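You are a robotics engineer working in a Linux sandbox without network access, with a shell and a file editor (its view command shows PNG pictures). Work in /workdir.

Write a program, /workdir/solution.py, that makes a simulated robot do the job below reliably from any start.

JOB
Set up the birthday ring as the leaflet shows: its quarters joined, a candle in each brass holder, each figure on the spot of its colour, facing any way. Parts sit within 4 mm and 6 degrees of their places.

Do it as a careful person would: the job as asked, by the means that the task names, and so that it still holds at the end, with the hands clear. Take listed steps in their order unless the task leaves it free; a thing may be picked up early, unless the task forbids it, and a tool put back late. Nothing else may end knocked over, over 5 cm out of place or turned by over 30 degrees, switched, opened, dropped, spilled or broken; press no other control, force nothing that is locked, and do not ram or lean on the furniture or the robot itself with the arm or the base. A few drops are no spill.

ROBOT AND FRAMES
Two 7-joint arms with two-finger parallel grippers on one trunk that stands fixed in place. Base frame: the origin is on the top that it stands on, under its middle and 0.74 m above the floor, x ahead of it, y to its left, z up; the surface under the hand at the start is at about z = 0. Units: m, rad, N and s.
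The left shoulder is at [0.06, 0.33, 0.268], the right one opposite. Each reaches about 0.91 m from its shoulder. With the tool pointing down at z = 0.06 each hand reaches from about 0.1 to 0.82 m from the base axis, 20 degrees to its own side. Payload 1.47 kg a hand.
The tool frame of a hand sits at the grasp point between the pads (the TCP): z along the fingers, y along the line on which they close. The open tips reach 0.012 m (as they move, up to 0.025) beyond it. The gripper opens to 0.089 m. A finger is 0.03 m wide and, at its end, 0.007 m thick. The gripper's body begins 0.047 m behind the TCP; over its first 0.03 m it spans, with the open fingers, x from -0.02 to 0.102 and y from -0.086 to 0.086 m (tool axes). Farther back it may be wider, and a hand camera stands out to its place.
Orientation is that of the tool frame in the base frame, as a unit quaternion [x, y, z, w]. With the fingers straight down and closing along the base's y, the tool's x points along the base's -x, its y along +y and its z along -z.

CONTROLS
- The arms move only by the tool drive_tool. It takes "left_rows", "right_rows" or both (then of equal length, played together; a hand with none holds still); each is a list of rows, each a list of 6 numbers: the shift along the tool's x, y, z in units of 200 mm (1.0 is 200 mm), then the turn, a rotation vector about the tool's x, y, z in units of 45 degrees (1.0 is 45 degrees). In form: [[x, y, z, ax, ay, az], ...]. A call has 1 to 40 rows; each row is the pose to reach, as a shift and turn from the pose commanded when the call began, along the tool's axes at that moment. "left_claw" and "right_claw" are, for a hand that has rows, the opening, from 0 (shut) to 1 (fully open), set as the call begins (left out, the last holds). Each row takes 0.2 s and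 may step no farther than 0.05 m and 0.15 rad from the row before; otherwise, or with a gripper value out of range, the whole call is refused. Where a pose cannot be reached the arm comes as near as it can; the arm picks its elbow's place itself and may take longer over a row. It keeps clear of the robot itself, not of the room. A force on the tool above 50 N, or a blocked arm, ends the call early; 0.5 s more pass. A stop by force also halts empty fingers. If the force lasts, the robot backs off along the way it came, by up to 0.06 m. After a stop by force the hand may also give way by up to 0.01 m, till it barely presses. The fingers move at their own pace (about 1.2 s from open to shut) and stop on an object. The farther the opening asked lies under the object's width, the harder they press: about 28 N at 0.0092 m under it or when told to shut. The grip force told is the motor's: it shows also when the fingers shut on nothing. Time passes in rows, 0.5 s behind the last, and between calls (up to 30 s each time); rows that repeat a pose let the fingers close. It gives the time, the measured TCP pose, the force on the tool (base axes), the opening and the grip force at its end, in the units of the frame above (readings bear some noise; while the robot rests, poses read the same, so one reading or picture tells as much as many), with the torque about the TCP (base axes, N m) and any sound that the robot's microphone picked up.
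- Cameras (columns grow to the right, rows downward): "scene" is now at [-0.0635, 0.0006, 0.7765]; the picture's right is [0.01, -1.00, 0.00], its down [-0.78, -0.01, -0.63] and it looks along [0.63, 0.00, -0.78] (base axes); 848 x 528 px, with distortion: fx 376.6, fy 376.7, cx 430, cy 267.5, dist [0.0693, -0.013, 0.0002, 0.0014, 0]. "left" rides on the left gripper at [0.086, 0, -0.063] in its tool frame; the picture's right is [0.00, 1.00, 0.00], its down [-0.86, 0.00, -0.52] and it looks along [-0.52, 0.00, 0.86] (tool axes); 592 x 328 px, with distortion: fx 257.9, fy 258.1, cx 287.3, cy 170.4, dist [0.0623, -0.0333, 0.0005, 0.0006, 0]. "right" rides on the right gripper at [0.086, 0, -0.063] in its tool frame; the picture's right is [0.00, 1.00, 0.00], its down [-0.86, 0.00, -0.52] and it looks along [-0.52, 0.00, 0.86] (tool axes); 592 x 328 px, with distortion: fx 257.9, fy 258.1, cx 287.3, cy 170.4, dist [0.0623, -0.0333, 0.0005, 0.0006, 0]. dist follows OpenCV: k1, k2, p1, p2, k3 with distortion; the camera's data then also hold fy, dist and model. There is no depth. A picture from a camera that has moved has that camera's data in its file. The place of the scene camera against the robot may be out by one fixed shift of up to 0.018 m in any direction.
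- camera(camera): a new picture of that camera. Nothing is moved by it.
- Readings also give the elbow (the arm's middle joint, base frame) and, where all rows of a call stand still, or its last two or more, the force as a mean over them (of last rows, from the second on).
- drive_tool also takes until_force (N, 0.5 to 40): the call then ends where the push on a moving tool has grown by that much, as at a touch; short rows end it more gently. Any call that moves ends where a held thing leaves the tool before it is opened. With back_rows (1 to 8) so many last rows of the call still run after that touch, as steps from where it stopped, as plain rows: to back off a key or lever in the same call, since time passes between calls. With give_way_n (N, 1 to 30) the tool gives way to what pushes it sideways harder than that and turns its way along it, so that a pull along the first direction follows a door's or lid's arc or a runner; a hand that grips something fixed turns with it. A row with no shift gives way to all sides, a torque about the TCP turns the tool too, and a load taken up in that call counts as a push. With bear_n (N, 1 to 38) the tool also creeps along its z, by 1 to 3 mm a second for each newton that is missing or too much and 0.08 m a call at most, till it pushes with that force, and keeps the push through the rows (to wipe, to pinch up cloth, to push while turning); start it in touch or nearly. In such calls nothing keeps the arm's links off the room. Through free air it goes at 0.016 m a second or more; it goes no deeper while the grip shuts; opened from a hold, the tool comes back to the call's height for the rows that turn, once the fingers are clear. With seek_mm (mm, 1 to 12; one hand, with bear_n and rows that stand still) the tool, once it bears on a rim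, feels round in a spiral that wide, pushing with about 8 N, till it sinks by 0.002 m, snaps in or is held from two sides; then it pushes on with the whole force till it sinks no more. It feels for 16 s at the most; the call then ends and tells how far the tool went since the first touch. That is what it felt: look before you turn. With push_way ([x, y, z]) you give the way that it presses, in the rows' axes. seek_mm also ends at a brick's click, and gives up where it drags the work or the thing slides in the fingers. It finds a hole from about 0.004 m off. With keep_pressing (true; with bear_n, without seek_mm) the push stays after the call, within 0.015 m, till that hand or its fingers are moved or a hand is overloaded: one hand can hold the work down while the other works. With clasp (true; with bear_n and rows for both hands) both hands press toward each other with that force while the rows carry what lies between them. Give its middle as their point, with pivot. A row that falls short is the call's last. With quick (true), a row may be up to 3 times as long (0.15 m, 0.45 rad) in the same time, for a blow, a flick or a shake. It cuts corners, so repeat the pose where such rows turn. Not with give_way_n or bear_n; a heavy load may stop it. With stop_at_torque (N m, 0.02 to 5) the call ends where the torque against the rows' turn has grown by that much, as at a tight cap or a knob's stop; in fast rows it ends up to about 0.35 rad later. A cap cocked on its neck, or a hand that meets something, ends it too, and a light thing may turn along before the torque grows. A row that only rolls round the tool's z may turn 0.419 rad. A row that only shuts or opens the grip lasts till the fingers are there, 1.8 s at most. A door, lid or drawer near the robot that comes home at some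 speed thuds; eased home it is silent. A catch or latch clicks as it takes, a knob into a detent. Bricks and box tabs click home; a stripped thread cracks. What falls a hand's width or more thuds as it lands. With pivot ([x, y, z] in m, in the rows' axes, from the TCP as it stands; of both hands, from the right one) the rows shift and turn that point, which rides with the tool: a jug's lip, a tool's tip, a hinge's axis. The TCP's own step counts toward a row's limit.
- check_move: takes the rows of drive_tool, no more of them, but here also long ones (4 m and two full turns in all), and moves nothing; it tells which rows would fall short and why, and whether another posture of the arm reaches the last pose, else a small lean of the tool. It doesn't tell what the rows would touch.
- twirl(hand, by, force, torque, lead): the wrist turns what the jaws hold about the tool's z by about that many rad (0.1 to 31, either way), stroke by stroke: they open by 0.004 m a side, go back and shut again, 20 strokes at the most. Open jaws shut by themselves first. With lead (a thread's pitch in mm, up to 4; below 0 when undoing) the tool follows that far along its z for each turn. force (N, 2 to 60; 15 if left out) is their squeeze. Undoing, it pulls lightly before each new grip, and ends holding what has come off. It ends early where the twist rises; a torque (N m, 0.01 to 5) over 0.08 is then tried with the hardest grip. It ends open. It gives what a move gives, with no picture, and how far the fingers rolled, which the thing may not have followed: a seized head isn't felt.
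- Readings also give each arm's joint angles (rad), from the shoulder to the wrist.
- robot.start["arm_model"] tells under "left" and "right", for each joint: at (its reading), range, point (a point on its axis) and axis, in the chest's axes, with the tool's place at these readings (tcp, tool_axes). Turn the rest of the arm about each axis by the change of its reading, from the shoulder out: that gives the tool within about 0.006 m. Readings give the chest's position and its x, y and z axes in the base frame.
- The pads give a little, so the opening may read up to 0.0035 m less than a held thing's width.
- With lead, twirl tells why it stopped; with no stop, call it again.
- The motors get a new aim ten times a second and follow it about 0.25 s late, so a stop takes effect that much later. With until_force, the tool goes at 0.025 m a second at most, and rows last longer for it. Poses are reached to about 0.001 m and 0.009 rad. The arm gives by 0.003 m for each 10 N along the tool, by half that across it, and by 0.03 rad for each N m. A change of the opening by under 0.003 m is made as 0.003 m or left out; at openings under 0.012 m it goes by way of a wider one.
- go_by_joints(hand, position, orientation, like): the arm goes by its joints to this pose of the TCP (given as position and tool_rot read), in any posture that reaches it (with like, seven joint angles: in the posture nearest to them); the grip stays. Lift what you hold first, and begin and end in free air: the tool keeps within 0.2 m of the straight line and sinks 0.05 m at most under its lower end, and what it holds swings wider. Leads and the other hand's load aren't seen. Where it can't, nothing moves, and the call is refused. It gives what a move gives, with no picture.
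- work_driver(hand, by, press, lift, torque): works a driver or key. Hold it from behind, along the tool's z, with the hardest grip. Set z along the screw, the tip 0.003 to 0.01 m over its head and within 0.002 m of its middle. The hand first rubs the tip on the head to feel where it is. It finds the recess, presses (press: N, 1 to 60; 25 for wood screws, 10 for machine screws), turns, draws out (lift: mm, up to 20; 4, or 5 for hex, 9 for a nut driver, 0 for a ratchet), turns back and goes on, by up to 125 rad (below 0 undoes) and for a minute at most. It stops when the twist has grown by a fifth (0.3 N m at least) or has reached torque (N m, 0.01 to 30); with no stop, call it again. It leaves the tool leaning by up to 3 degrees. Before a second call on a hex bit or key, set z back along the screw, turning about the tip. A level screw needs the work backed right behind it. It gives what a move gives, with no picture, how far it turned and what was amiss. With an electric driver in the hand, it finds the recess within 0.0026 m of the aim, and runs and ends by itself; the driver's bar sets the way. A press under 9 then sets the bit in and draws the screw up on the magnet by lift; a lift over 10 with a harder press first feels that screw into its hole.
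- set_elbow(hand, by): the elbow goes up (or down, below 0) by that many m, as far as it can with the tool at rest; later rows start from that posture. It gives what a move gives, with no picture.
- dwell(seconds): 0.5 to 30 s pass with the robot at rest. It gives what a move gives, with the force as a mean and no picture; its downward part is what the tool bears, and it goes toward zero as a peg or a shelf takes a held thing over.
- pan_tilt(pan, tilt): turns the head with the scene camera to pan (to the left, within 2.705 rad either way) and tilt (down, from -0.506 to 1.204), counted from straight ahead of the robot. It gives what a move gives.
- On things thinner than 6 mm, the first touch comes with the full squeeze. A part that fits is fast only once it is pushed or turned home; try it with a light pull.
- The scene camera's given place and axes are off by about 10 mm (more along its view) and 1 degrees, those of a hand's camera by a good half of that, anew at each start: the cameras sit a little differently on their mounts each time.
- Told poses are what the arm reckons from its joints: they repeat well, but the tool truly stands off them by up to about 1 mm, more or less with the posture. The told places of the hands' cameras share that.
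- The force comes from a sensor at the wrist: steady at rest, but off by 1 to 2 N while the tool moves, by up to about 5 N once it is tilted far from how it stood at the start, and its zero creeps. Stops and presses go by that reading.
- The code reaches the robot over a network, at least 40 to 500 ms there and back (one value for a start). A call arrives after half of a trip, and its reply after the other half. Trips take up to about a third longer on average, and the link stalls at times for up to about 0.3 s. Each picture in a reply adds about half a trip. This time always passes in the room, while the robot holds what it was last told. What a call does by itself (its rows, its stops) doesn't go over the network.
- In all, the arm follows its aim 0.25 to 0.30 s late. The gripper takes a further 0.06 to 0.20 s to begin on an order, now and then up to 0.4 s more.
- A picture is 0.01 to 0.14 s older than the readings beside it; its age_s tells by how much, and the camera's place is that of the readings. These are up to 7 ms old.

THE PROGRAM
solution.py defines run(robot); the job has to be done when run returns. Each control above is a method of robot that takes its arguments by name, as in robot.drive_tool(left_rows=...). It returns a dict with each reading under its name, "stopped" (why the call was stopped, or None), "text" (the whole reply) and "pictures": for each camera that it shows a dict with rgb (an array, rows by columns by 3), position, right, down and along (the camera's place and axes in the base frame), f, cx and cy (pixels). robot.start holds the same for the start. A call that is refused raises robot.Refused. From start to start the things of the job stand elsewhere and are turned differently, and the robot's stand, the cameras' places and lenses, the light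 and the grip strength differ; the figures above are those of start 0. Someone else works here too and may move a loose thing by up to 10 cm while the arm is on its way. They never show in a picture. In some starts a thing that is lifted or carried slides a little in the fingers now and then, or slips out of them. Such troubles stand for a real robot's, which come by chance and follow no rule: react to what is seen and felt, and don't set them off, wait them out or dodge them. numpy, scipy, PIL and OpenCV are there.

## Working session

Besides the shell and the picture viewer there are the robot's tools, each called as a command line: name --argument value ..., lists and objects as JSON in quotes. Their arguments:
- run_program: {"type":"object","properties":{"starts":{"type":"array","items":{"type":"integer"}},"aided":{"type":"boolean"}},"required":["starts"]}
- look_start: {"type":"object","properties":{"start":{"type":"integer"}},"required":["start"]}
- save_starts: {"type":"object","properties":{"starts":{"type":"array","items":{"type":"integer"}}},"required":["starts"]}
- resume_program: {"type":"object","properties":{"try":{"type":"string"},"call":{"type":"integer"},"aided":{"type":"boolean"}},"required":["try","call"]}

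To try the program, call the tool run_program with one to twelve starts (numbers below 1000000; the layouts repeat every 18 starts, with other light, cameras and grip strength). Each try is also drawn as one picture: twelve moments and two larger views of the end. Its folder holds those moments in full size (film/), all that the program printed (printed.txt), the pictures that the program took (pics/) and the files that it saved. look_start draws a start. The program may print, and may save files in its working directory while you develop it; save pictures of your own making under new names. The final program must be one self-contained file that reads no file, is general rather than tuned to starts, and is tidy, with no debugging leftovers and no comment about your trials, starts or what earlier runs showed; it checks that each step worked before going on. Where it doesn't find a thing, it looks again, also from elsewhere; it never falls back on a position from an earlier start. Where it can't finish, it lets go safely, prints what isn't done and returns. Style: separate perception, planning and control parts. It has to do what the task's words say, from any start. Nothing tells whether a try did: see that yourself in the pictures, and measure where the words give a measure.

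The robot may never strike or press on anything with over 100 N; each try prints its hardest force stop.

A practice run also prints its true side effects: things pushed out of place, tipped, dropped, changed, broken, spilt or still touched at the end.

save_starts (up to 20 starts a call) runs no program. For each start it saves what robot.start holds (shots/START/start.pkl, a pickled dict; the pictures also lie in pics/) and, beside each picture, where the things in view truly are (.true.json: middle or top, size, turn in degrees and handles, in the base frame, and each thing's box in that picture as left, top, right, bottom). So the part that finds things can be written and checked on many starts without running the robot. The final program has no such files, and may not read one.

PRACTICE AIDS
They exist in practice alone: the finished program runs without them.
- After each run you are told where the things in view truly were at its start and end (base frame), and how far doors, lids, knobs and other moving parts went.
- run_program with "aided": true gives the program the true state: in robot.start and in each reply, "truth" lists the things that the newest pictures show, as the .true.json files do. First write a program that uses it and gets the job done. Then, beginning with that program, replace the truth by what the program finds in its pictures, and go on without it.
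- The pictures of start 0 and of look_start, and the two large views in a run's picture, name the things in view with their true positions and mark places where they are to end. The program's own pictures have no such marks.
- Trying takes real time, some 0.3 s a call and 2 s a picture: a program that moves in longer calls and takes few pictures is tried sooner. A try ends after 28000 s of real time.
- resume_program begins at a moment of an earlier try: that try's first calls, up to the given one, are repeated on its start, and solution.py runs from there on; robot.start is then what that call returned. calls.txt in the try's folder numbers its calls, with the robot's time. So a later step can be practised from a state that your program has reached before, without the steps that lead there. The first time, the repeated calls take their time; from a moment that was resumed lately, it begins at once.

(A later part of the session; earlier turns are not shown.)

```bash
cd /workdir && cat src/c_colours.py src/d_view.py src/e_search.py
```

```text
# =============================================================================
# Perception: colours and views
# =============================================================================

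# The materials' colours as clusters of colour_features, in thousandths: the
# mean, and the lower triangle of the covariance's Cholesky root.
COLOURS = (
    ("red", (667, -232, 4511), (128, -20, 108, -47, -13, 215)),
    ("red", (841, -173, 4489), (83, -15, 62, -71, 115, 159)),
    ("green", (-483, -602, 4270), (136, 20, 52, -53, 87, 171)),
    ("green", (-583, -493, 4735), (52, 38, 60, 32, 51, 100)),
    ("blue", (-328, 297, 4235), (144, -72, 54, 85, 50, 194)),
    ("blue", (-385, 380, 4781), (66, -11, 35, -5, -23, 109)),
    ("yellow", (164, -972, 4935), (27, -39, 116, -50, 38, 120)),
    ("yellow", (215, -1113, 4497), (32, -47, 155, -64, -12, 191)),
    ("orange", (445, -629, 4914), (59, -38, 69, -40, 14, 103)),
    ("orange", (562, -787, 4544), (44, -59, 74, -69, 3, 144)),
    ("pink", (448, 150, 5162), (45, 3, 30, -76, 39, 106)),
    ("pink", (461, 64, 4824), (75, 44, 61, -2, 22, 167)),
    ("purple", (337, 544, 4861), (38, 51, 61, -7, 13, 84)),
    ("purple", (326, 383, 4450), (63, 70, 84, -42, -12, 157)),
    ("white", (-5, -109, 4932), (48, -19, 34, 77, -8, 158)),
    ("white", (-24, -64, 5394), (27, -16, 32, -47, 73, 119)),
    ("brass", (138, -704, 4928), (76, -94, 84, -217, 45, 165)),
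    ("brass", (77, -831, 4287), (94, -51, 184, 11, 113, 194)),
    ("brass", (281, -1071, 4476), (37, -33, 72, 11, 35, 166)),
    ("brass", (-415, -1330, 3900), (70, 20, 100, 20, 20, 110)),
    ("brass", (796, -962, 3819), (213, 9, 126, -7, -79, 169)),
    ("brass", (-150, -330, 3780), (90, -90, 80, 8, 8, 230)),
    ("brass", (243, -689, 3556), (100, -118, 103, -83, -26, 240)),
    ("bore", (544, -911, 3324), (82, 118, 276, -67, -186, 79)),
    ("bore", (460, -1400, 3790), (100, -100, 224, -50, -130, 160)),
    ("bore", (330, -1150, 4250), (80, -100, 150, -100, 20, 200)),
    ("wax", (256, -1021, 4674), (32, -8, 54, -61, -13, 118)),
    ("wax", (225, -854, 4756), (37, -43, 89, -83, -20, 153)),
    ("brown", (252, -324, 4514), (68, -45, 71, -167, 207, 169)),
    ("wood", (162, -339, 4723), (36, -13, 44, -30, 21, 215)),
    ("board", (72, -263, 5232), (29, -17, 30, -45, 45, 117)),
    ("board", (41, -332, 4605), (38, -16, 35, 4, 34, 148)),
    ("table", (-206, -186, 4960), (22, 4, 22, 19, 27, 103)),
    ("table", (-197, -180, 4621), (25, 4, 23, -10, -12, 135)),
    ("floor", (74, -177, 4901), (36, -27, 32, -72, -3, 143)),
    ("black", (-14, -83, 3940), (37, -10, 48, -15, 54, 180)),
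    ("black", (-12, -208, 4564), (126, -60, 114, -134, 154, 336)),
)
TABLE_RGB = np.array([118.0, 148.0, 120.0])
LEVELS = 64


def colour_features(rgb):
    """Two log colour ratios and the log brightness."""
    logs = np.log(np.asarray(rgb, np.float32) + 12)
    return np.stack([logs[..., 0] - logs[..., 1], logs[..., 2] - logs[..., 1], logs.mean(-1)], -1)


@lru_cache(maxsize=None)
def colour_table():
    """For every colour code, how well it fits each material (0 to 1)."""
    levels = (np.arange(LEVELS) + 0.5) * 320 / LEVELS
    features = colour_features(np.stack(np.meshgrid(levels, levels, levels, indexing="ij"), -1))
    features = features.reshape(-1, 3)
    density = np.zeros((len(features), len(MATERIALS)), np.float32)
    for material, mean, spread in COLOURS:
        root = np.zeros((3, 3))
        root[np.tril_indices(3)] = np.array(spread) / 1000
        distance = (((features - np.array(mean) / 1000) @ np.linalg.inv(root).T) ** 2).sum(1)
        density[:, MATERIAL[material]] += (1 + distance / 10) ** -6.5 / np.prod(np.diag(root))
    ranked = np.sort(density, axis=1)
    rival = np.where(density == ranked[:, -1:], ranked[:, -2:-1], ranked[:, -1:])
    return density / (density + 0.3 * rival + 0.05)


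def colour_codes(rgb):
    level = np.clip(rgb * (LEVELS / 320), 0, LEVELS - 1).astype(np.int32)
    return (level[..., 0] * LEVELS + level[..., 1]) * LEVELS + level[..., 2]


def table_gain(rgb):
    """Channel gains that give the green table top its standard colour; None if little is seen."""
    small = cv2.blur(rgb, (5, 5))[::4, ::4].reshape(-1, 3)
    features, standard = colour_features(small), colour_features(TABLE_RGB)
    green = -(features[:, 0] + features[:, 1]) / 2
    table = ((green > 0.09) & (green < 0.32) & (np.abs(features[:, 0] - features[:, 1]) < 0.28)
             & (features[:, 2] > standard[2] - 0.6))
    return TABLE_RGB / np.median(small[table], axis=0) if table.mean() > 0.02 else None


class Camera:
    """A hand camera's corrections: its place on the mount, its arm's offset and its colours."""

    def __init__(self):
        self.mounts = []
        self.correction = np.eye(4)
        self.offset = np.zeros(3)
        self.gain = np.ones(3)

    @property
    def mount(self):
        """The camera's told pose in the tool frame, as a mean that is free of the readings' noise."""
        mean = np.mean(self.mounts, axis=0)
        return pose(mean[:3, 3], Rotation.from_matrix(mean[:3, :3]).as_matrix())


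class View:
    """An undistorted, colour-balanced picture with the poses of its camera and of the hand."""

    def __init__(self, picture, camera, tool, gap):
        self.camera, self.gap = camera, gap
        axes = np.array([picture["right"], picture["down"], picture["along"]]).T
        self.told = pose(picture["position"], Rotation.from_matrix(axes).as_matrix())
        camera.mounts.append(inverse(tool) @ self.told)
        self.told_tool = self.told @ inverse(camera.mount)
        self.focal = np.float32([picture["f"], picture.get("fy", picture["f"])])
        self.centre = np.float32([picture["cx"], picture["cy"]])
        matrix = np.diag([*self.focal, 1])
        matrix[:2, 2] = self.centre
        rgb = np.asarray(picture["rgb"], np.float32)
        self.size = np.int16(rgb.shape[1::-1])
        maps = cv2.initUndistortRectifyMap(matrix, np.array(picture.get("dist", np.zeros(5))),
                                           None, matrix, self.size.tolist(), cv2.CV_32FC1)
        rgb = cv2.remap(rgb, *maps, cv2.INTER_CUBIC)
        gain = table_gain(np.maximum(rgb, 0))
        if gain is not None:
            camera.gain = gain
        self.rgb = cv2.GaussianBlur(np.maximum(rgb * camera.gain, 0).astype(np.float32), (0, 0), 0.6)
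        self.codes = colour_codes(self.rgb)
        self.valid = ((maps[0] > 2) & (maps[0] < self.size[0] - 3)
                      & (maps[1] > 2) & (maps[1] < self.size[1] - 3))
        self.valid[[0, -1]] = self.valid[:, [0, -1]] = False

    @property
    def T(self):
        return shifted(self.told @ self.camera.correction, self.camera.offset)

    @property
    def tool(self):
        return shifted(self.told_tool, self.camera.offset)

    @property
    def fingers(self):
        return hand_shape(round(self.gap / MM), True), self.tool

    def project(self, points):
        """Pixels and depths of points in the base frame."""
        T = self.T.astype(points.dtype)
        local = (points - T[:3, 3]) @ T[:3, :3]
        depth = np.maximum(local[..., 2], 1e-3)
        return local[..., :2] / depth[..., None] * self.focal + self.centre, depth

    def pixels(self, points):
        """Row and column of each point; what lies outside goes to the border, which isn't valid."""
        uv = np.clip(self.project(points)[0] + 0.5, 0, self.size - 1).astype(np.int32)
        return uv[..., 1], uv[..., 0]

    def shows(self, point):
        return self.valid[self.pixels(point)] and not self.hidden(point[None], ())[0]

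    def would_frame(self, tool, point):
        """Whether a point would lie well inside the picture with the hand at another pose."""
        uv, depth = self.project(apply(self.tool @ inverse(tool), point))
        return depth > 0.05 and (np.abs(uv / self.size - 0.5) < 0.38).all()

    def cover(self, shape, T, grow=0):
        """The mask of the pixels that a shape covers."""
        mask = np.zeros(self.valid.shape, np.uint8)
        local, near = inverse(self.T) @ T, 0.02
        for corners in shape.solid_corners:
            corners = apply(local, corners)
            front, back = corners[corners[:, 2] >= near, None], corners[corners[:, 2] < near]
            if len(front):
                cuts = front + (back - front) * (front[..., 2:] - near) / (front - back)[..., 2:]
                points = np.concatenate([front[:, 0], cuts.reshape(-1, 3)])
                uv = points[:, :2] / points[:, 2:] * self.focal + self.centre
                cv2.fillConvexPoly(mask, cv2.convexHull(uv.round().astype(np.int32)), 1)
        return cv2.dilate(mask, np.ones((2 * grow + 1,) * 2, np.uint8)) > 0

    def explained(self, shape, T):
        """The pixels on and beside a shape that show one of its colours."""
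        fits = colour_table()[:, np.unique(shape.materials)].max(1)[self.codes] > 0.2
        return self.cover(shape, T, 2) & (cv2.dilate(fits.astype(np.uint8), np.ones((3, 3), np.uint8)) > 0)

    def hidden(self, points, occluders):
        """Which points lie behind the fingers or behind one of the other (shape, pose) pairs."""
        origin = self.T[:3, 3]
        rays = points - origin
        hidden = np.zeros(len(points), bool)
        for shape, T in [self.fingers, *occluders]:
            towards = apply(T, shape.middle) - origin
            near = np.linalg.norm(np.cross(unit(rays), towards), axis=1) < shape.radius
            if near.any():
                depth, _ = shape.cast(apply(inverse(T), origin), rays[near] @ T[:3, :3])
                hidden[near] |= depth < 0.995
        return hidden


# =============================================================================
# Perception: fitting a shape's outline to the edges in the pictures
# =============================================================================

EDGE_BIAS = 0.5


@dataclass
class Outline:
    """Points on a shape's visible outline, in its own frame, with the material just inside."""
    points: np.ndarray
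    tangents: np.ndarray
    materials: np.ndarray


def visible_outline(view, shape, T, occluders, most=260):
    origin = apply(inverse(T), view.T[:3, 3])
    rays = shape.edge_points - origin
    first, second = shape.edge_normals
    rim = ((first * rays).sum(1) * (second * rays).sum(1) < 0) & (
        shape.edge_materials != MATERIAL["hole"]) & view.valid[view.pixels(apply(T, shape.edge_points))]
    rim = np.flatnonzero(rim)
    rim = rim[::1 + len(rim) // (2 * most)]
    rays, tangents, materials = rays[rim], shape.edge_tangents[rim], shape.edge_materials[rim]
    outward = np.cross(rays, tangents)
    sense = np.sign((outward * (first + second)[rim]).sum(1, keepdims=True))
    step = unit(outward) * sense * np.linalg.norm(rays, axis=1, keepdims=True) / view.focal[0]
    keep = np.ones(len(rim), bool)
    for offset in (-1.8, -0.3, 0.3, 1.8):
        keep &= (shape.cast(origin, rays + offset * step)[1] == materials) == (offset < 0)
    for offset in (-2, 2):
        keep &= ~view.hidden(apply(T, origin + rays + offset * step), occluders)
    return Outline(shape.edge_points[rim][keep], (tangents * sense)[keep], materials[keep])


def match_outline(view, outline, T, reach):
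    """Finds the picture's edge across each outline point, within reach pixels.

    Returns the points, the pixels that each moves per metre of shift, the
    pixels by which it should move, and how surely its edge was found.
    """
    points = apply(T, outline.points)
    uv, depth = view.project(points)
    plane = unit(np.cross(points - view.T[:3, 3], outline.tangents @ T[:3, :3].T))
    across = plane @ view.T[:3, :2]
    gradient = plane * (view.focal[0] / depth / np.linalg.norm(across, axis=1))[:, None]
    offsets = np.arange(-reach - 2, reach + 2.1, 0.5)
    grid = (uv[:, None] + unit(across)[:, None] * offsets[:, None]).astype(np.float32)
    rgb = cv2.remap(view.rgb, grid[..., 0], grid[..., 1], cv2.INTER_LINEAR,
                    borderMode=cv2.BORDER_REPLICATE)
    own = colour_table()[colour_codes(rgb), outline.materials[:, None]]
    before, after = rgb[:, 2:-6], rgb[:, 6:-2]
    contrast = np.linalg.norm((colour_features(after) - colour_features(before)) * (1, 1, 0.45), axis=2)
    inside, outside = np.maximum(own[:, :-8], own[:, 1:-7]), np.minimum(own[:, 8:], own[:, 7:-1])
    evidence = np.sqrt(contrast) * np.sqrt(inside) * (1.15 - outside)
    best = (evidence * (1 - 0.35 * (offsets[4:-4] / reach) ** 2)).argmax(1)
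    rows = np.arange(len(best))
    window = rgb[rows[:, None], best[:, None] + np.arange(9)]
    change = window[:, 7:].mean(1) - window[:, :2].mean(1)
    slope = np.maximum(np.einsum("nkc,nc->nk", np.diff(window, axis=1), change), 0) ** 2
    fine = (slope * (np.arange(8) - 3.5)).sum(1) / (slope.sum(1) + 1e-9) * 0.5
    return points, gradient, offsets[4:-4][best] + fine, np.clip(evidence[rows, best] / 0.4 - 0.3, 0, 1)


def edge_equations(view, outline, T, reach, about):
    """Weighted rows (shift, turn about a point) and targets that move an outline onto its edges.

    Blur lets a whole outline seem a little wider or narrower, so that share is taken out.
    """
    points, gradient, miss, sureness = match_outline(view, outline, T, reach)
    weight = np.sqrt(sureness / (1 + (miss / (0.3 * reach)) ** 2) / (1 + len(points) / 60)) / 0.35
    rows = np.c_[gradient, np.cross(points - about, gradient), miss]
    share = 1 - (1 + (weight ** 2).sum() * EDGE_BIAS ** 2) ** -0.5
    rows = (rows - share * (weight ** 2 @ rows) / ((weight ** 2).sum() + 1e-9)) * weight[:, None]
    return rows[:, :6], rows[:, 6]


def fit_pose(views, shape, T, sigma, frame=None, occluders=(), reaches=(6, 4, 2.5, 1.5)):
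    """The pose that fits the outline best.

    sigma tells how far T may be off: three shifts and three turns in the given
    frame (by default the base's axes at the shape's middle).
    """
    frame = pose(apply(T, shape.middle)) if frame is None else frame
    axes, about = np.kron(np.eye(2), frame[:3, :3]), frame[:3, 3]
    prior, moved = np.diag(1 / np.array(sigma) ** 2), np.zeros(6)
    for reach in reaches:
        outlines = [visible_outline(view, shape, T, occluders) for view in views]
        seen = [pair for pair in zip(views, outlines) if len(pair[1].points) > 5]
        for _ in range(2 if seen else 0):
            rows, targets = map(np.concatenate, zip(*[
                edge_equations(view, outline, T, reach, about) for view, outline in seen]))
            rows = rows @ axes
            step = np.linalg.solve(rows.T @ rows + prior, rows.T @ targets - prior @ moved)
            moved += step
            shift, turn = np.split(axes @ step, 2)
            T, about = shifted(turned(T, turn, about), shift), about + shift
    return T


def colour_match(views, shape, T, occluders=()):
    """The share of a shape's visible area that has the right colour, and that area in whole views."""
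    pick = slice(None, None, 1 + len(shape.face_points) // 500)
    local, materials = shape.face_points[pick], shape.face_materials[pick]
    points, right, visible, whole = apply(T, local), 0, 0, 1e-9
    for view in views:
        origin = apply(inverse(T), view.T[:3, 3])
        facing = (unit(origin - local) * shape.face_normals[pick]).sum(1)
        rows, columns = view.pixels(points)
        whole += facing.clip(0).sum() / len(views)
        seen = np.flatnonzero((facing > 0.1) & view.valid[rows, columns] & (materials != MATERIAL["hole"]))
        if len(seen) >= 8:
            seen = seen[(shape.cast(origin, local[seen] - origin)[0] > 0.998)
                        & ~view.hidden(points[seen], occluders)]
            right += facing[seen] @ colour_table()[view.codes[rows[seen], columns[seen]], materials[seen]]
            visible += facing[seen].sum()
    return right / (visible + 1.0), visible / whole


def agreement(views, shape, T, occluders=()):
    """How well the pictures bear out a pose, from 0 to 1: by its colours and by its edges."""
    found, length = 0, 3.0
    for view in views:
        outline = visible_outline(view, shape, T, occluders)
        if len(outline.points):
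            _, _, miss, sureness = match_outline(view, outline, T, 3)
            found += (sureness / (1 + (miss / 1.5) ** 4)).sum()
            length += len(miss)
    return np.sqrt(colour_match(views, shape, T, occluders)[0] * found / length)


def fit_held(view, shape, held, slack, occluders):
    """A held part's pose in the tool frame, or None.

    One picture hardly tells a shift along its line of sight, so the part is taken
    to have sunk or turned in the fingers only where it clearly is not as expected;
    slack tells how far it may have sunk.
    """
    closing = view.tool[:3, 1]
    level = unit(np.cross(closing, UP))
    pinch = pose(apply(view.tool, (0, 0, 0.018)), np.c_[level, closing, np.cross(level, closing)])

    def fit(start, sink, turn):
        T = fit_pose([view], shape, start, (1.2 * MM, 0.5 * MM, sink, 0.7 * DEG, turn, 1 * DEG),
                     pinch, occluders, (8, 5, 3, 2, 1.5))
        return agreement([view], shape, T, occluders), T

    expected = view.tool @ held
    score, T = fit(expected, 0.3 * MM, 0.8 * DEG)
    score -= 0.04 * max(0, difference(expected, T, pinch[:3, 3])[0] / MM - 2)
    if score < 0.7:
        for share, degrees in itertools.product((0, 0.4, 1), (0, -10, 10, -25, 25)):
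            start = shifted(turned(expected, closing * degrees * DEG, pinch[:3, 3]), -share * slack * UP)
            other_score, other = fit(start, 0.3 * MM + slack / 4, 5 * DEG)
            shift, turn = difference(expected, other, pinch[:3, 3])
            other_score -= 0.04 + 0.003 * (shift / MM + turn / DEG)
            if other_score > score:
                score, T = other_score, other
    return inverse(view.tool) @ T if score > 0.42 else None


# =============================================================================
# Perception: calibrating a camera and searching for things
# =============================================================================

def calibrate(views, shape, T):
    """Corrects the views' camera so that they agree on a shape that lies flat on the table."""
    camera = views[0].camera
    sigma = np.r_[0.05, 0.05, 1 * MM, 0.1 * DEG, 0.1 * DEG, 1, [0.01] * 3, [1.5 * DEG] * 3]
    for reach in (22, 14, 9, 6, 4, 2.5, 1.5, 1.5):
        about, blocks, targets = apply(T, shape.middle), [], []
        for view in views:
            outline = visible_outline(view, shape, T, ())
            if len(outline.points) > 5:
                rows, misses = edge_equations(view, outline, T, reach, about)
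                turn_rows = rows[:, 3:] + np.cross(about - view.T[:3, 3], rows[:, :3])
                blocks.append(np.c_[rows, -rows[:, :3] @ view.T[:3, :3], -turn_rows @ view.T[:3, :3]])
                targets.append(misses)
        if not blocks:
            break
        rows, targets = np.concatenate(blocks), np.concatenate(targets)
        state = np.r_[0, 0, about[2] - shape.middle[2], swing(UP, T[:3, 2]),
                      camera.correction[:3, 3], rotation_vector(camera.correction[:3, :3])]
        step = np.linalg.solve(rows.T @ rows + np.diag(sigma ** -2), rows.T @ targets - state / sigma ** 2)
        T = shifted(turned(T, step[3:6], about), step[:3])
        camera.correction = camera.correction @ pose(step[6:9], rotation(step[9:]))
    error = UP * (apply(T, shape.middle)[2] - shape.middle[2])
    camera.offset = camera.offset - error
    return shifted(T, -error)


class Search:
    """Finds shapes by their colours in a set of views, in pixels that nothing known explains."""

    def __init__(self, views, low, high, known=(), cell=6 * MM):
        self.views = views
        self.random = np.random.default_rng(len(views))
        self.seen = [view.valid & ~view.cover(*view.fingers, 3) for view in views]
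        self.free = [seen.copy() for seen in self.seen]
        grids = np.meshgrid(*[np.arange(a, b + cell / 2, cell) for a, b in zip(low, high)])
        self.voxels = np.stack(grids, -1).reshape(-1, 3).astype(np.float32)
        self.spots = [np.ravel_multi_index(view.pixels(self.voxels), view.valid.shape) for view in views]
        for shape, T in known:
            self.explain(shape, T)

    def explain(self, shape, T):
        for view, free in zip(self.views, self.free):
            printed = shape is shape_of("leaflet")
            free &= ~(view.cover(shape, T, 2) if printed else view.explained(shape, T))

    def voxel_scores(self, material):
        """For each voxel, the share of the views that show the material's colour there."""
        fits = np.ascontiguousarray(colour_table()[:, MATERIAL[material]])
        total, count = 0, 1
        for view, seen, free, spots in zip(self.views, self.seen, self.free, self.spots):
            total = total + (fits[view.codes] * free).ravel()[spots]
            count = count + (0.4 * seen + 0.6 * free).ravel()[spots]
        return total / count

    def peaks(self, material, count, apart):
        scores, peaks = self.voxel_scores(material), []
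        order = np.argsort(-scores)[:20000]
        order = order[scores[order] > 0.4 * scores[order[0]]]
        while len(order) and len(peaks) < count:
            peaks.append(self.voxels[order[0]])
            order = order[np.linalg.norm(self.voxels[order, :2] - peaks[-1][:2], axis=1) > apart]
        return np.array(peaks).reshape(-1, 3)

    def scores(self, shape, poses, samples):
        """For many poses at once: the pixels that show the shape's colours, less those that don't."""
        pick = np.linspace(0, len(shape.face_points) - 1, samples).astype(int)
        pick = pick[shape.face_materials[pick] != MATERIAL["hole"]]
        turns = poses[:, :3, :3].transpose(0, 2, 1).astype(np.float32)
        points = shape.face_points[pick].astype(np.float32) @ turns + np.float32(poses[:, None, :3, 3])
        normals = shape.face_normals[pick].astype(np.float32) @ turns
        total = 0
        for view, free in zip(self.views, self.free):
            rays = np.float32(view.T[:3, 3]) - points
            facing = np.maximum(np.einsum("pnk,pnk->pn", normals, rays), 0)
            facing *= np.maximum(np.einsum("pnk,pnk->pn", rays, rays), 0.15 ** 2) ** -1.5
            at = view.pixels(points)
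            fits = colour_table()[view.codes[at], shape.face_materials[pick]]
            total = total + (facing * free[at] * (fits - 0.3)).sum(1)
        return total / len(pick)

    def guesses(self, shape, material, peaks, attitude, levels, count):
        """Random resting poses that put a point of the material on a peak of its colour."""
        own = self.random.choice(shape.face_points[shape.face_materials == MATERIAL[material]], count)
        most = np.pi / 3 if shape is shape_of("leaflet") else np.pi
        yaws = Rotation.from_rotvec(np.outer(self.random.uniform(-most, most, count), UP))
        poses = np.tile(np.eye(4), (count, 1, 1))
        poses[:, :3, :3] = yaws.as_matrix() @ attitude
        poses[:, :3, 3] = self.random.choice(peaks, count) - yaws.apply(own @ attitude.T)
        lowest = poses[:, 2, 3] + (shape.corners @ attitude[2]).min()
        level = np.array(levels)[np.abs(lowest[:, None] - levels).argmin(1)]
        poses[:, 2, 3] += level - lowest
        return poses

    def climb(self, shape, poses, freedom):
        """Improves each pose by random steps that grow smaller."""
        tries = 14
        for size in 0.72 ** np.arange(9):
            steps = self.random.normal(size=(len(poses), tries, 6)) * freedom * size
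            steps[:, 0] = 0
            steps = steps.reshape(-1, 6)
            trials = np.repeat(poses, tries, axis=0)
            middles = trials[:, :3, :3] @ shape.middle + trials[:, :3, 3]
            turns = Rotation.from_rotvec(steps[:, 3:] * 0.012 / shape.radius).as_matrix()
            trials[:, :3, :3] = turns @ trials[:, :3, :3]
            trials[:, :3, 3] = middles + steps[:, :3] * 0.006 - trials[:, :3, :3] @ shape.middle
            scores = self.scores(shape, trials, 110).reshape(-1, tries)
            poses = trials.reshape(-1, tries, 4, 4)[np.arange(len(poses)), scores.argmax(1)]
        return poses, scores.max(1)

    def candidates(self, shape, material, attitudes, levels, freedom, effort, holes=()):
        """The likeliest poses: the two best in holes and in each attitude, unless they fall far behind."""
        peaks = self.peaks(material, 5 * effort, min(0.7 * shape.radius, 0.04))
        found = []
        if len(holes):
            poses = np.array([shifted(spin, hole) for hole in holes for spin in SPINS[:None if shape.sidedness else 1]])
            found += zip(*distinct(shape, poses, self.scores(shape, poses, 110), 2))
        for attitude in attitudes if len(peaks) else ():
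            share = effort / (1 + len(attitudes))
            poses = self.guesses(shape, material, peaks, attitude, levels, int(4000 * share))
            poses, _ = distinct(shape, poses, self.scores(shape, poses, 50), int(4 + 24 * share))
            found += zip(*distinct(shape, *self.climb(shape, poses, np.array(freedom)), 2))
        found.sort(key=lambda pair: -pair[1])
        return [T for T, score in found[:3 + effort] if score >= min(found[0][1], 0.55 * found[0][1])]


def distinct(shape, poses, scores, count):
    """The best poses that differ clearly from each other, and their scores."""
    probes = shape.middle + np.array([[0, 0, 1], [0, 0, -1], [shape.sidedness, 0, 0]]) * shape.radius
    places = probes @ poses[:, :3, :3].transpose(0, 2, 1) + poses[:, None, :3, 3]
    left, chosen = np.argsort(-scores), []
    while len(left) and len(chosen) < count:
        chosen.append(left[0])
        left = left[np.linalg.norm(places[left] - places[left[0]], axis=2).max(1) > 0.5 * shape.radius]
    return poses[chosen], scores[chosen]
```

```bash
cd /workdir && cat src/f_scene.py src/g_grasp.py src/h_space.py
```

```text
# =============================================================================
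# Perception: the scene
# =============================================================================

# The colour by which each kind is looked for; large and unmistakable things come first.
KEY_COLOURS = {"leaflet": "white", "blue": "blue", "red": "red", "green": "green", "yellow": "yellow",
               "peg board": "board", "quarter board": "board", "house": "purple", "heart": "pink",
               "tree": "green", "boat": "blue", "four": "red", "lighthouse": "red", "fish": "orange",
               "star": "yellow", "candle": "wax", "holder": "brass"}
WORK_AREA = np.array([[0.2, -0.46, 0.005], [0.8, 0.47, 0.085]])
FOUND = 0.55


def best_views(views, point, count):
    """The nearest views that show a point, from directions as different as can be had."""
    views = [view for view in views if view.shows(point)]
    rays = np.array([view.T[:3, 3] - point for view in views]).reshape(-1, 3)
    worth, chosen = 1 / np.linalg.norm(rays, axis=1), []
    while len(chosen) < min(count, len(views)):
        chosen.append(worth.argmax())
        worth *= np.minimum(1, np.linalg.norm(unit(rays) - unit(rays[chosen[-1]]), axis=1) / 0.5)
        worth[chosen] = -1
    return [views[index] for index in chosen]


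class Scene:
    """Where the furniture and the parts are, as far as the pictures have shown."""

    def __init__(self):
        self.furniture = {name: Part(name) for name in FURNITURE}
        self.parts = [Part(kind) for kind in (*QUARTERS, *FIGURES, *["holder"] * 4, *["candle"] * 4)]

    def of_kind(self, kind):
        return [part for part in self.parts if part.kind == kind]

    def things(self, without=()):
        """All that is known to stand on the table or beside it."""
        return [thing for thing in (*self.furniture.values(), *self.parts)
                if thing.T is not None and thing not in without and thing.kind != "table"]

    def lost(self):
        return [thing for thing in (*self.furniture.values(), *self.parts) if thing.T is None]

    def known(self, without=()):
        return [(thing.shape, thing.T) for thing in self.things(without)]

    def find_table(self, views):
        """The table from its green top, and with it the counter that stands beside it."""
        search = Search(views, (0.3, -0.6, 0), (0.95, 0.6, 0))
        green = search.voxels[search.voxel_scores("table") > 0.5]
        corner = np.percentile(green, 99.5, axis=0)
        T = fit_pose(views, shape_of("table"), pose(corner), (0.02, 0.02, 1e-5, 1e-5, 1e-5, 0.03),
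                     pose(corner), self.known([self.furniture["counter"]]), (14, 8, 4, 2))
        self.furniture["table"].T = self.furniture["counter"].T = T

    def holes(self):
        """The floors of all holes that can take a peg or a candle."""
        things = [self.furniture["peg board"], *self.parts]
        return np.concatenate([apply(thing.T, HOLES[thing.kind]) for thing in things
                               if thing.T is not None and thing.kind in HOLES] + [np.empty((0, 3))])

    def seated(self, T):
        """Whether a part with this pose stands in a hole."""
        return tilt_of(T) < 20 * DEG and (np.linalg.norm(self.holes() - T[:3, 3], axis=1) < 5 * MM).any()

    def rests(self, thing, T):
        """Whether a pose neither floats nor sinks into what lies beneath it."""
        if thing.kind in (*FURNITURE, *QUARTERS) or self.seated(T):
            return True
        points = apply(T, thing.shape.probes)
        gaps = [shape.distance(apply(inverse(where), points)) for shape, where in self.known([thing])]
        return abs(min([points[:, 2].min(), *gaps])) < 3.5 * MM

    def riders(self, part):
        """The parts that stand in a part's holes."""
        holes = apply(part.T, HOLES.get(part.kind, np.empty((0, 3))))
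        return [other for other in self.parts
                if other.T is not None and (np.linalg.norm(holes - other.T[:3, 3], axis=1) < 5 * MM).any()]

    def shift(self, part, T):
        """Gives a part a new pose; its riders go along."""
        for rider in self.riders(part):
            self.shift(rider, T @ inverse(part.T) @ rider.T)
        part.T = T

    def update(self, views, parts=(), held=None):
        """Measures the ring's quarters and these parts anew; forgets and returns what the views belie."""
        resting = [part for part in self.parts if part.T is not None and part is not held]
        for part in resting:
            near = [view for view in views if np.linalg.norm(view.T[:3, 3] - part.middle) < 0.34]
            if part in parts or (part.placed and part.kind in QUARTERS):
                self.refit(part, best_views(near, part.middle, 5) if len(near) > 1 else near, part in parts)
            else:
                share, area = colour_match(near, part.shape, part.T, self.known([part]))
                if area > 0.35 and share < 0.42:
                    part.forget()
        return [part for part in resting if part.T is None]

    def refit(self, part, views, wanted):
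        """Corrects a resting part's pose if the views show it, or forgets it if they belie it."""
        others, T = self.known([part]), part.T
        area = colour_match(views, part.shape, T, others)[1]
        if area < (0.06 if wanted else 0.4):
            return
        quarter, several = part.kind in QUARTERS, len(views) > 1
        if several:
            height, tilt = 2 * MM, (1.5 if quarter else 4) * DEG
        elif tilt_of(T) < (1.5 if quarter or part.kind == "candle" else 5) * DEG:
            T = turned(T, swing(T[:3, 2], UP), part.middle)
            height, tilt = (1.5 if quarter else 0.3) * MM, (1 if part.kind == "candle" else 0.2) * DEG
        else:
            height, tilt = 0.5 * MM, 1.5 * DEG
        sigma = 3 * MM, 3 * MM, height, tilt, tilt, (2 if quarter else 8) * DEG
        fitted = fit_pose(views, part.shape, T, sigma, None, others, (7, 4, 2.5, 1.5))
        score = agreement(views, part.shape, fitted, others)
        if quarter and score < 0.65 and area > 0.2:
            wide = fit_pose(views, part.shape, T, sigma, None, others, (28, 20, 12, 7, 4, 2.5, 1.5))
            score, fitted = max((score, fitted), (agreement(views, part.shape, wide, others), wide),
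                                key=lambda pair: pair[0])
        if score > 0.45:
            self.shift(part, fitted)
        elif area > 0.2:
            part.forget()

    def find(self, views, things, area=WORK_AREA):
        """Searches the views for these things, the plain cases first; the rest is left without a pose."""
        search = Search(views, *area, self.known())
        for effort, enough in ((1, 0.72), (2, 0.62), (3, FOUND)):
            for thing in sorted(things, key=lambda thing: list(KEY_COLOURS).index(thing.kind)):
                if thing.T is None:
                    score, T = self._best_candidate(search, thing, effort)
                    thing.score = score
                    if score > enough - 0.1 * (thing.kind in FURNITURE):
                        thing.T = T
                        search.explain(thing.shape, T)

    def _best_candidate(self, search, thing, effort):
        shape, flat, holes = thing.shape, np.eye(3), ()
        if thing.kind in FURNITURE:
            attitudes, levels, freedom = [flat], [0], (3, 3, 0, 0, 0, 3)
            sigma, reaches = (0.02, 0.02, 1e-5, 1e-5, 1e-5, 0.1), (20, 12, 6, 3, 1.5)
        elif thing.kind in QUARTERS:
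            attitudes = [flat, rot_x(np.pi)] if effort > 2 else [flat]
            levels, freedom = [0, 0.009], (1.5, 1.5, 0.3 * effort, 0.3 * effort, 0.3 * effort, 1.5)
            sigma, reaches = (0.01, 0.01, 0.005, 0.1, 0.1, 0.1), (12, 7, 4, 2.5, 1.5)
        else:
            tilts = {"holder": (83, 180), "candle": (90,)}.get(thing.kind, (95, -95))
            attitudes = [flat] + [rot_x(tilt * DEG) for tilt in tilts]
            holes, wobble = self.holes(), 1.2 if effort > 2 else 0.12
            levels, freedom = [0, 0.006, 0.009, 0.02], (1, 1, 0.4 * effort, wobble, wobble, 1.5)
            sigma, reaches = (0.004, 0.004, 0.004, 0.1, 0.1, 0.2), (6, 4, 2.5, 1.5)
        best, others = (0, None), self.known()
        for T in search.candidates(shape, KEY_COLOURS[thing.kind], attitudes, levels, freedom, effort, holes):
            views = best_views(search.views, T[:3, 3] if thing.kind in FURNITURE else apply(T, shape.middle), 6)
            T = fit_pose(views, shape, T, sigma, None, others, reaches)
            score = agreement(views, shape, T, others) * (1 if self.rests(thing, T) else 0.75)
            if score > best[0]:
                best = score, T
        return best


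# =============================================================================
# Planning: grasps
# =============================================================================

FINGER_PLAY = 5 * MM


@dataclass(eq=False)
class Grasp:
    """The tool's pose in a part's frame, the width between the pads and how poor a hold it is."""
    T: np.ndarray
    width: float
    cost: float = 0

    @property
    def opening(self):
        return self.width + 2 * FINGER_PLAY

    @property
    def hand(self):
        return hand_shape(round(self.opening / MM))


def pinches_of(kind):
    """Ways to pinch a part: the point, the line of closing, the greatest width and a cost."""
    x, y, _ = np.eye(3)
    if kind in QUARTERS:
        return [(polar(RING_MIDDLE, degrees * DEG) + 10 * MM * UP, polar(1, degrees * DEG), 0.053,
                 abs(degrees) / 15) for degrees in (0, -10, 10, -20, 20)]
    if kind == "holder":
        return [(22.5 * MM * UP, y, 0.023, 0)]
    if kind == "candle":
        return [(height * MM * UP, y, 0.014, cost) for height, cost in ((55, 0), (72, 0.5), (38, 0.5))]
    corners = shape_of(kind).corners
    widest = corners[np.abs(corners[:, 0]) > np.abs(corners[:, 0]).max() - 0.7 * MM, 2].mean()
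    return [(44 * MM * UP, y, FIGURE_THICKNESS + 2 * MM, 0), (max(widest, 27 * MM) * UP, x, 0.05, 1.5)]


@lru_cache(maxsize=None)
def grasps_of(kind):
    """All grasps of a kind of part, and their poses as one array."""
    shape, grasps = shape_of(kind), []
    pitches = range(-30, 31, 10) if kind in QUARTERS else range(-150, 151, 10)
    depths = {6: 0, 3.5: 0.6} if kind in (*QUARTERS, "holder") else {13: 0, 7: 0.3, 3.5: 0.8}
    for (point, line, most, cost), pitch, depth, aside in itertools.product(
            pinches_of(kind), pitches, depths, (0, -10, 10)):
        ahead = rotation(line * pitch * DEG) @ -UP
        axes = np.c_[np.cross(line, ahead), line, ahead]
        local = (shape.edge_points - point) @ axes + np.array([aside, 0, -depth]) * MM
        between = local[(np.abs(local[:, 0]) < PAD_HALF_WIDTH) & (np.abs(local[:, 2] + 0.0195) < 0.0195), 1]
        if len(between) == 0 or np.ptp(between) > most or (aside and kind in QUARTERS):
            continue
        width, middle = np.ptp(between), (between.min() + between.max()) / 2
        origin = point + axes @ (-aside * MM, middle, depth * MM - fingertip_reach(width))
        for flip in (0, np.pi) if shape.sidedness else (0,):
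            grasp = Grasp(pose(origin, axes @ rot_z(flip)), width, cost + depths[depth] + 0.06 * abs(aside))
            if grasp.hand.distance(apply(inverse(grasp.T), shape.probes)) > 2 * MM:
                grasps += [Grasp(pose(axes=rot_z(spin * DEG)) @ grasp.T, width, grasp.cost)
                           for spin in range(0, 1 if shape.sidedness else 360, 15)]
    return grasps, np.array([grasp.T for grasp in grasps])


def levelled(part):
    """The part's pose, spun about its axis so that the pads of a lying part are equally high."""
    if part.upright:
        return part.T
    spin = np.arctan2(part.T[2, 1], part.T[2, 0])
    if part.shape.sidedness:
        spin = wrap(2 * spin + np.pi) / 2
        spin *= abs(spin) < 10 * DEG
    return part.T @ pose(axes=rot_z(spin))


def lean_costs(tools):
    """What it costs to hold the tool in each of these poses; infinite where it leans too far."""
    lean = np.arccos(np.clip(-tools[:, 2, 2], -1, 1)) / (30 * DEG)
    return np.where((lean < 2.2) & (np.abs(tools[:, 2, 1]) < 0.35), 0.4 * lean + 0.4 * lean ** 2, np.inf)


# =============================================================================
# Planning: free space
# =============================================================================

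LEAST_GAP = 1.5 * MM
FOREARM_ROOM, UPPER_ARM_ROOM = 0.068, 0.085
BLOCKER_COST = 8


class Surroundings:
    """Distances from a moving shape to the things of a scene."""

    def __init__(self, scene, without=()):
        self.table = scene.furniture["table"]
        things = scene.things(without)
        self.fixed = [(thing, inverse(thing.T)) for thing in things if thing.kind in FURNITURE]
        self.parts = [thing for thing in things if thing.kind not in FURNITURE]
        self.points = [apply(part.T, part.shape.probes) for part in self.parts]
        self.middles = np.array([part.middle for part in self.parts]).reshape(-1, 3)
        self.radii = np.array([part.shape.radius for part in self.parts])

    def measure(self, shape, T, gaps, far=0.02, only_loose=False):
        """Lowers each thing's entry in gaps to its distance from the shape."""
        local, found = inverse(T), {}
        near = shape.solid_distances(apply(local, self.middles)).min(1) < self.radii + far
        for index in np.flatnonzero(near):
            if not (only_loose and self.parts[index].placed):
                found[self.parts[index]] = shape.distance(apply(local, self.points[index]), far)
        if not only_loose:
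            points = apply(T, shape.probes)
            found[self.table] = points[:, 2].min()
            for thing, own in self.fixed:
                found[thing] = thing.shape.distance(apply(own, points), far)
        for thing, gap in found.items():
            gaps[thing] = min(gap, gaps.get(thing, far))
        return gaps

    def measure_links(self, links, gaps):
        upper_arm, forearm = links
        for thing, own in self.fixed:
            gap = thing.shape.distance(apply(own, forearm), 0.1) - FOREARM_ROOM
            if thing.kind == "leaflet":
                gap = min(gap, cdist(apply(own, upper_arm), thing.shape.probes).min() - UPPER_ARM_ROOM)
            gaps[thing] = min(gap, gaps.get(thing, gap))
        return gaps


def crowding(gaps, wish):
    """The cost of coming nearer to things than wished, and the loose parts that would be hit."""
    cost, blockers = 0, []
    for thing, gap in gaps.items():
        if gap >= LEAST_GAP:
            cost += (0.3 if thing.kind == "table" else 2) * max(0, 1 - gap / wish) ** 2
        elif thing.kind in FURNITURE or thing.placed:
            return np.inf, []
        else:
            cost += BLOCKER_COST * (1.5 if thing.kind == "candle" else 1)
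            blockers.append(thing)
    return cost, blockers


@dataclass
class Access:
    """Tool poses from where a part is taken or released out into the open, and their cost."""
    way: list
    cost: float
    blockers: list


def find_access(around, kinematics, tool, grasp, shape, budget=np.inf):
    """The cheapest way into a tool pose and out again, with the part or without; None if too dear."""
    def measure(T, gaps, lifted):
        around.measure(grasp.hand, T, gaps)
        if lifted:
            near = around.measure(shape, T @ inverse(grasp.T), {})
            gaps.update({thing: min(gap + 3 * MM, gaps.get(thing, 1)) for thing, gap in near.items()})
        return crowding(gaps, 8 * MM)[0] < budget

    first, gaps = [shifted(tool, rise * UP) for rise in (0, 0.012, 0.024)], {}
    if not measure(tool, gaps, False):
        return None
    joints = kinematics.posture(tool)
    if joints is None:
        return None
    around.measure_links(kinematics.links(joints), gaps)
    if not (measure(first[1], gaps, False) and measure(first[2], gaps, True)):
        return None
    home = polar(-0.3, kinematics.heading(tool[:3, 3]))
    best = None
    for extra, direction in ((0, UP), (0.1, unit(UP - tool[:3, 2])), (0.2, unit(UP + home)), (0.2, -tool[:3, 2])):
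        if best and best.cost <= crowding(gaps, 8 * MM)[0] + extra:
            break
        way, along = first + [shifted(first[-1], direction * 0.018 * k) for k in (1, 2, 3, 4)], dict(gaps)
        top = kinematics.solve(way[-1], joints)
        if top is not None and kinematics.at_ease(top, 0.2) and all(measure(T, along, True) for T in way[3:]):
            cost, blockers = crowding(around.measure_links(kinematics.links(top), along), 8 * MM)
            if cost + extra < (best.cost if best else budget):
                best = Access(way, cost + extra, blockers)
    return best


def find_route(around, kinematics, joints, start, end, carried):
    """Tool poses from start to end that keep clear of the scene; None if there are none.

    carried lists the shapes that move along, each with its pose in the tool frame.
    """
    def at_height(T, height):
        return shifted(T, max(0, height - T[2, 3]) * UP)

    def follow(corners):
        poses, gaps, bent = [], {}, joints
        for first, last in zip([start] + corners, corners + [end]):
            for T in kinematics.line(first, last, bent):
                bent = kinematics.solve(T, bent)
                if bent is None or not (kinematics.at_ease(bent, 0.1) or len(poses) < 4):
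                    return np.inf, None
                around.measure_links(kinematics.links(bent), gaps)
                for shape, local in carried:
                    around.measure(shape, T @ local, gaps)
                poses.append(T)
        cost, blockers = crowding(gaps, 18 * MM)
        return np.inf if blockers else cost, poses

    middle = (start[:3, 3] + end[:3, 3]) / 2
    hub = np.r_[0.54, np.clip(middle[1], -0.25, 0.22), 0.22]
    detours = [[at_height(start, height), at_height(end, height)] for height in (0, 0.15, 0.18, 0.21, 0.25)]
    for roll in (0, -90, 90):
        turning = pose(hub, tool_axes(kinematics.heading(hub) + roll * DEG))
        detours += [[at_height(start, 0.18), turning, at_height(end, 0.18)],
                    [pose(hub, start[:3, :3]), turning, pose(hub, end[:3, :3])]]
    best = np.inf, None
    for index, corners in enumerate(detours):
        if best[0] <= 0.15 * (index + 1):
            break
        cost, poses = follow(corners)
        best = min(best, (cost + 0.15 * index, poses), key=lambda pair: pair[0])
    return best[1]


def find_viewpoints(around, kinematics, view, point, count):
    """Tool poses from which a camera, of which a view is given, sees a point from several sides."""
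    heading, found = kinematics.heading(point), []
    for roll in np.arange(-140, 141, 20) * DEG:
        for height, back in ((0.15, 0), (0.19, 0), (0.16, 0.05), (0.2, 0.09), (0.2, -0.07), (0.26, 0.15)):
            T = pose(np.r_[point[:2], height] - polar(back, heading), tool_axes(heading + roll))
            joints = kinematics.posture(T) if view.would_frame(T, point) else None
            if joints is not None:
                gaps = around.measure_links(kinematics.links(joints), around.measure(hand_shape(89), T, {}))
                if min(gaps.values()) > 0.015:
                    found.append(T)
                    break
    picks = np.unique((np.arange(count) + 0.5) * len(found) // count) if found else []
    return [found[int(index)] for index in picks]


class Floor:
    """A map of the level places on the table and on the quarters' board, and of the room round them."""
    CELL = 4 * MM

    def __init__(self, scene, without=()):
        self.corner = WORK_AREA[0, :2] - 0.02
        size = np.int32((WORK_AREA[1, :2] + 0.02 - self.corner) / self.CELL)
        self.level = np.full(size, -1, np.float32)
        levels = {"table": 0, "quarter board": 9 * MM}
        for thing in sorted([scene.furniture["table"], *scene.things(without)],
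                            key=lambda thing: levels.get(thing.kind, 1)):
            for corners in thing.shape.solid_corners:
                cells = (apply(thing.T, corners)[:, 1::-1] - self.corner[::-1]) / self.CELL
                cv2.fillConvexPoly(self.level, cv2.convexHull(np.int32(cells)), levels.get(thing.kind, -1))
        self.level[[0, -1]] = self.level[:, [0, -1]] = -1
        self.room = sum(ndimage.distance_transform_edt(self.level == np.float32(level))
                        for level in levels.values()) * self.CELL

    def cells(self, points):
        index = np.clip(np.int32((points[..., :2] - self.corner) / self.CELL), 0, np.array(self.level.shape) - 1)
        return index[..., 0], index[..., 1]

    def spots(self, shape, attitude, yaws):
        """Resting poses of a shape all over the level places, and the room round each."""
        places = np.argwhere(self.room[::5, ::5] > 0.02) * 5 * self.CELL + self.corner
        turns = np.array([rot_z(yaw) @ attitude for yaw in yaws])
        outline = shape.probes[::1 + len(shape.probes) // 60] - shape.middle
        room = self.room[self.cells(places[:, None, None] + (outline @ turns.transpose(0, 2, 1))[..., :2])]
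        poses = np.tile(np.eye(4), (len(places), len(turns), 1, 1))
        poses[..., :3, :3] = turns
        poses[..., :2, 3] = places[:, None] - (turns @ shape.middle)[:, :2]
        poses[..., 2, 3] = self.level[self.cells(places)][:, None] - (shape.corners @ attitude[2]).min()
        return poses.reshape(-1, 4, 4), room.min(2).ravel()
```

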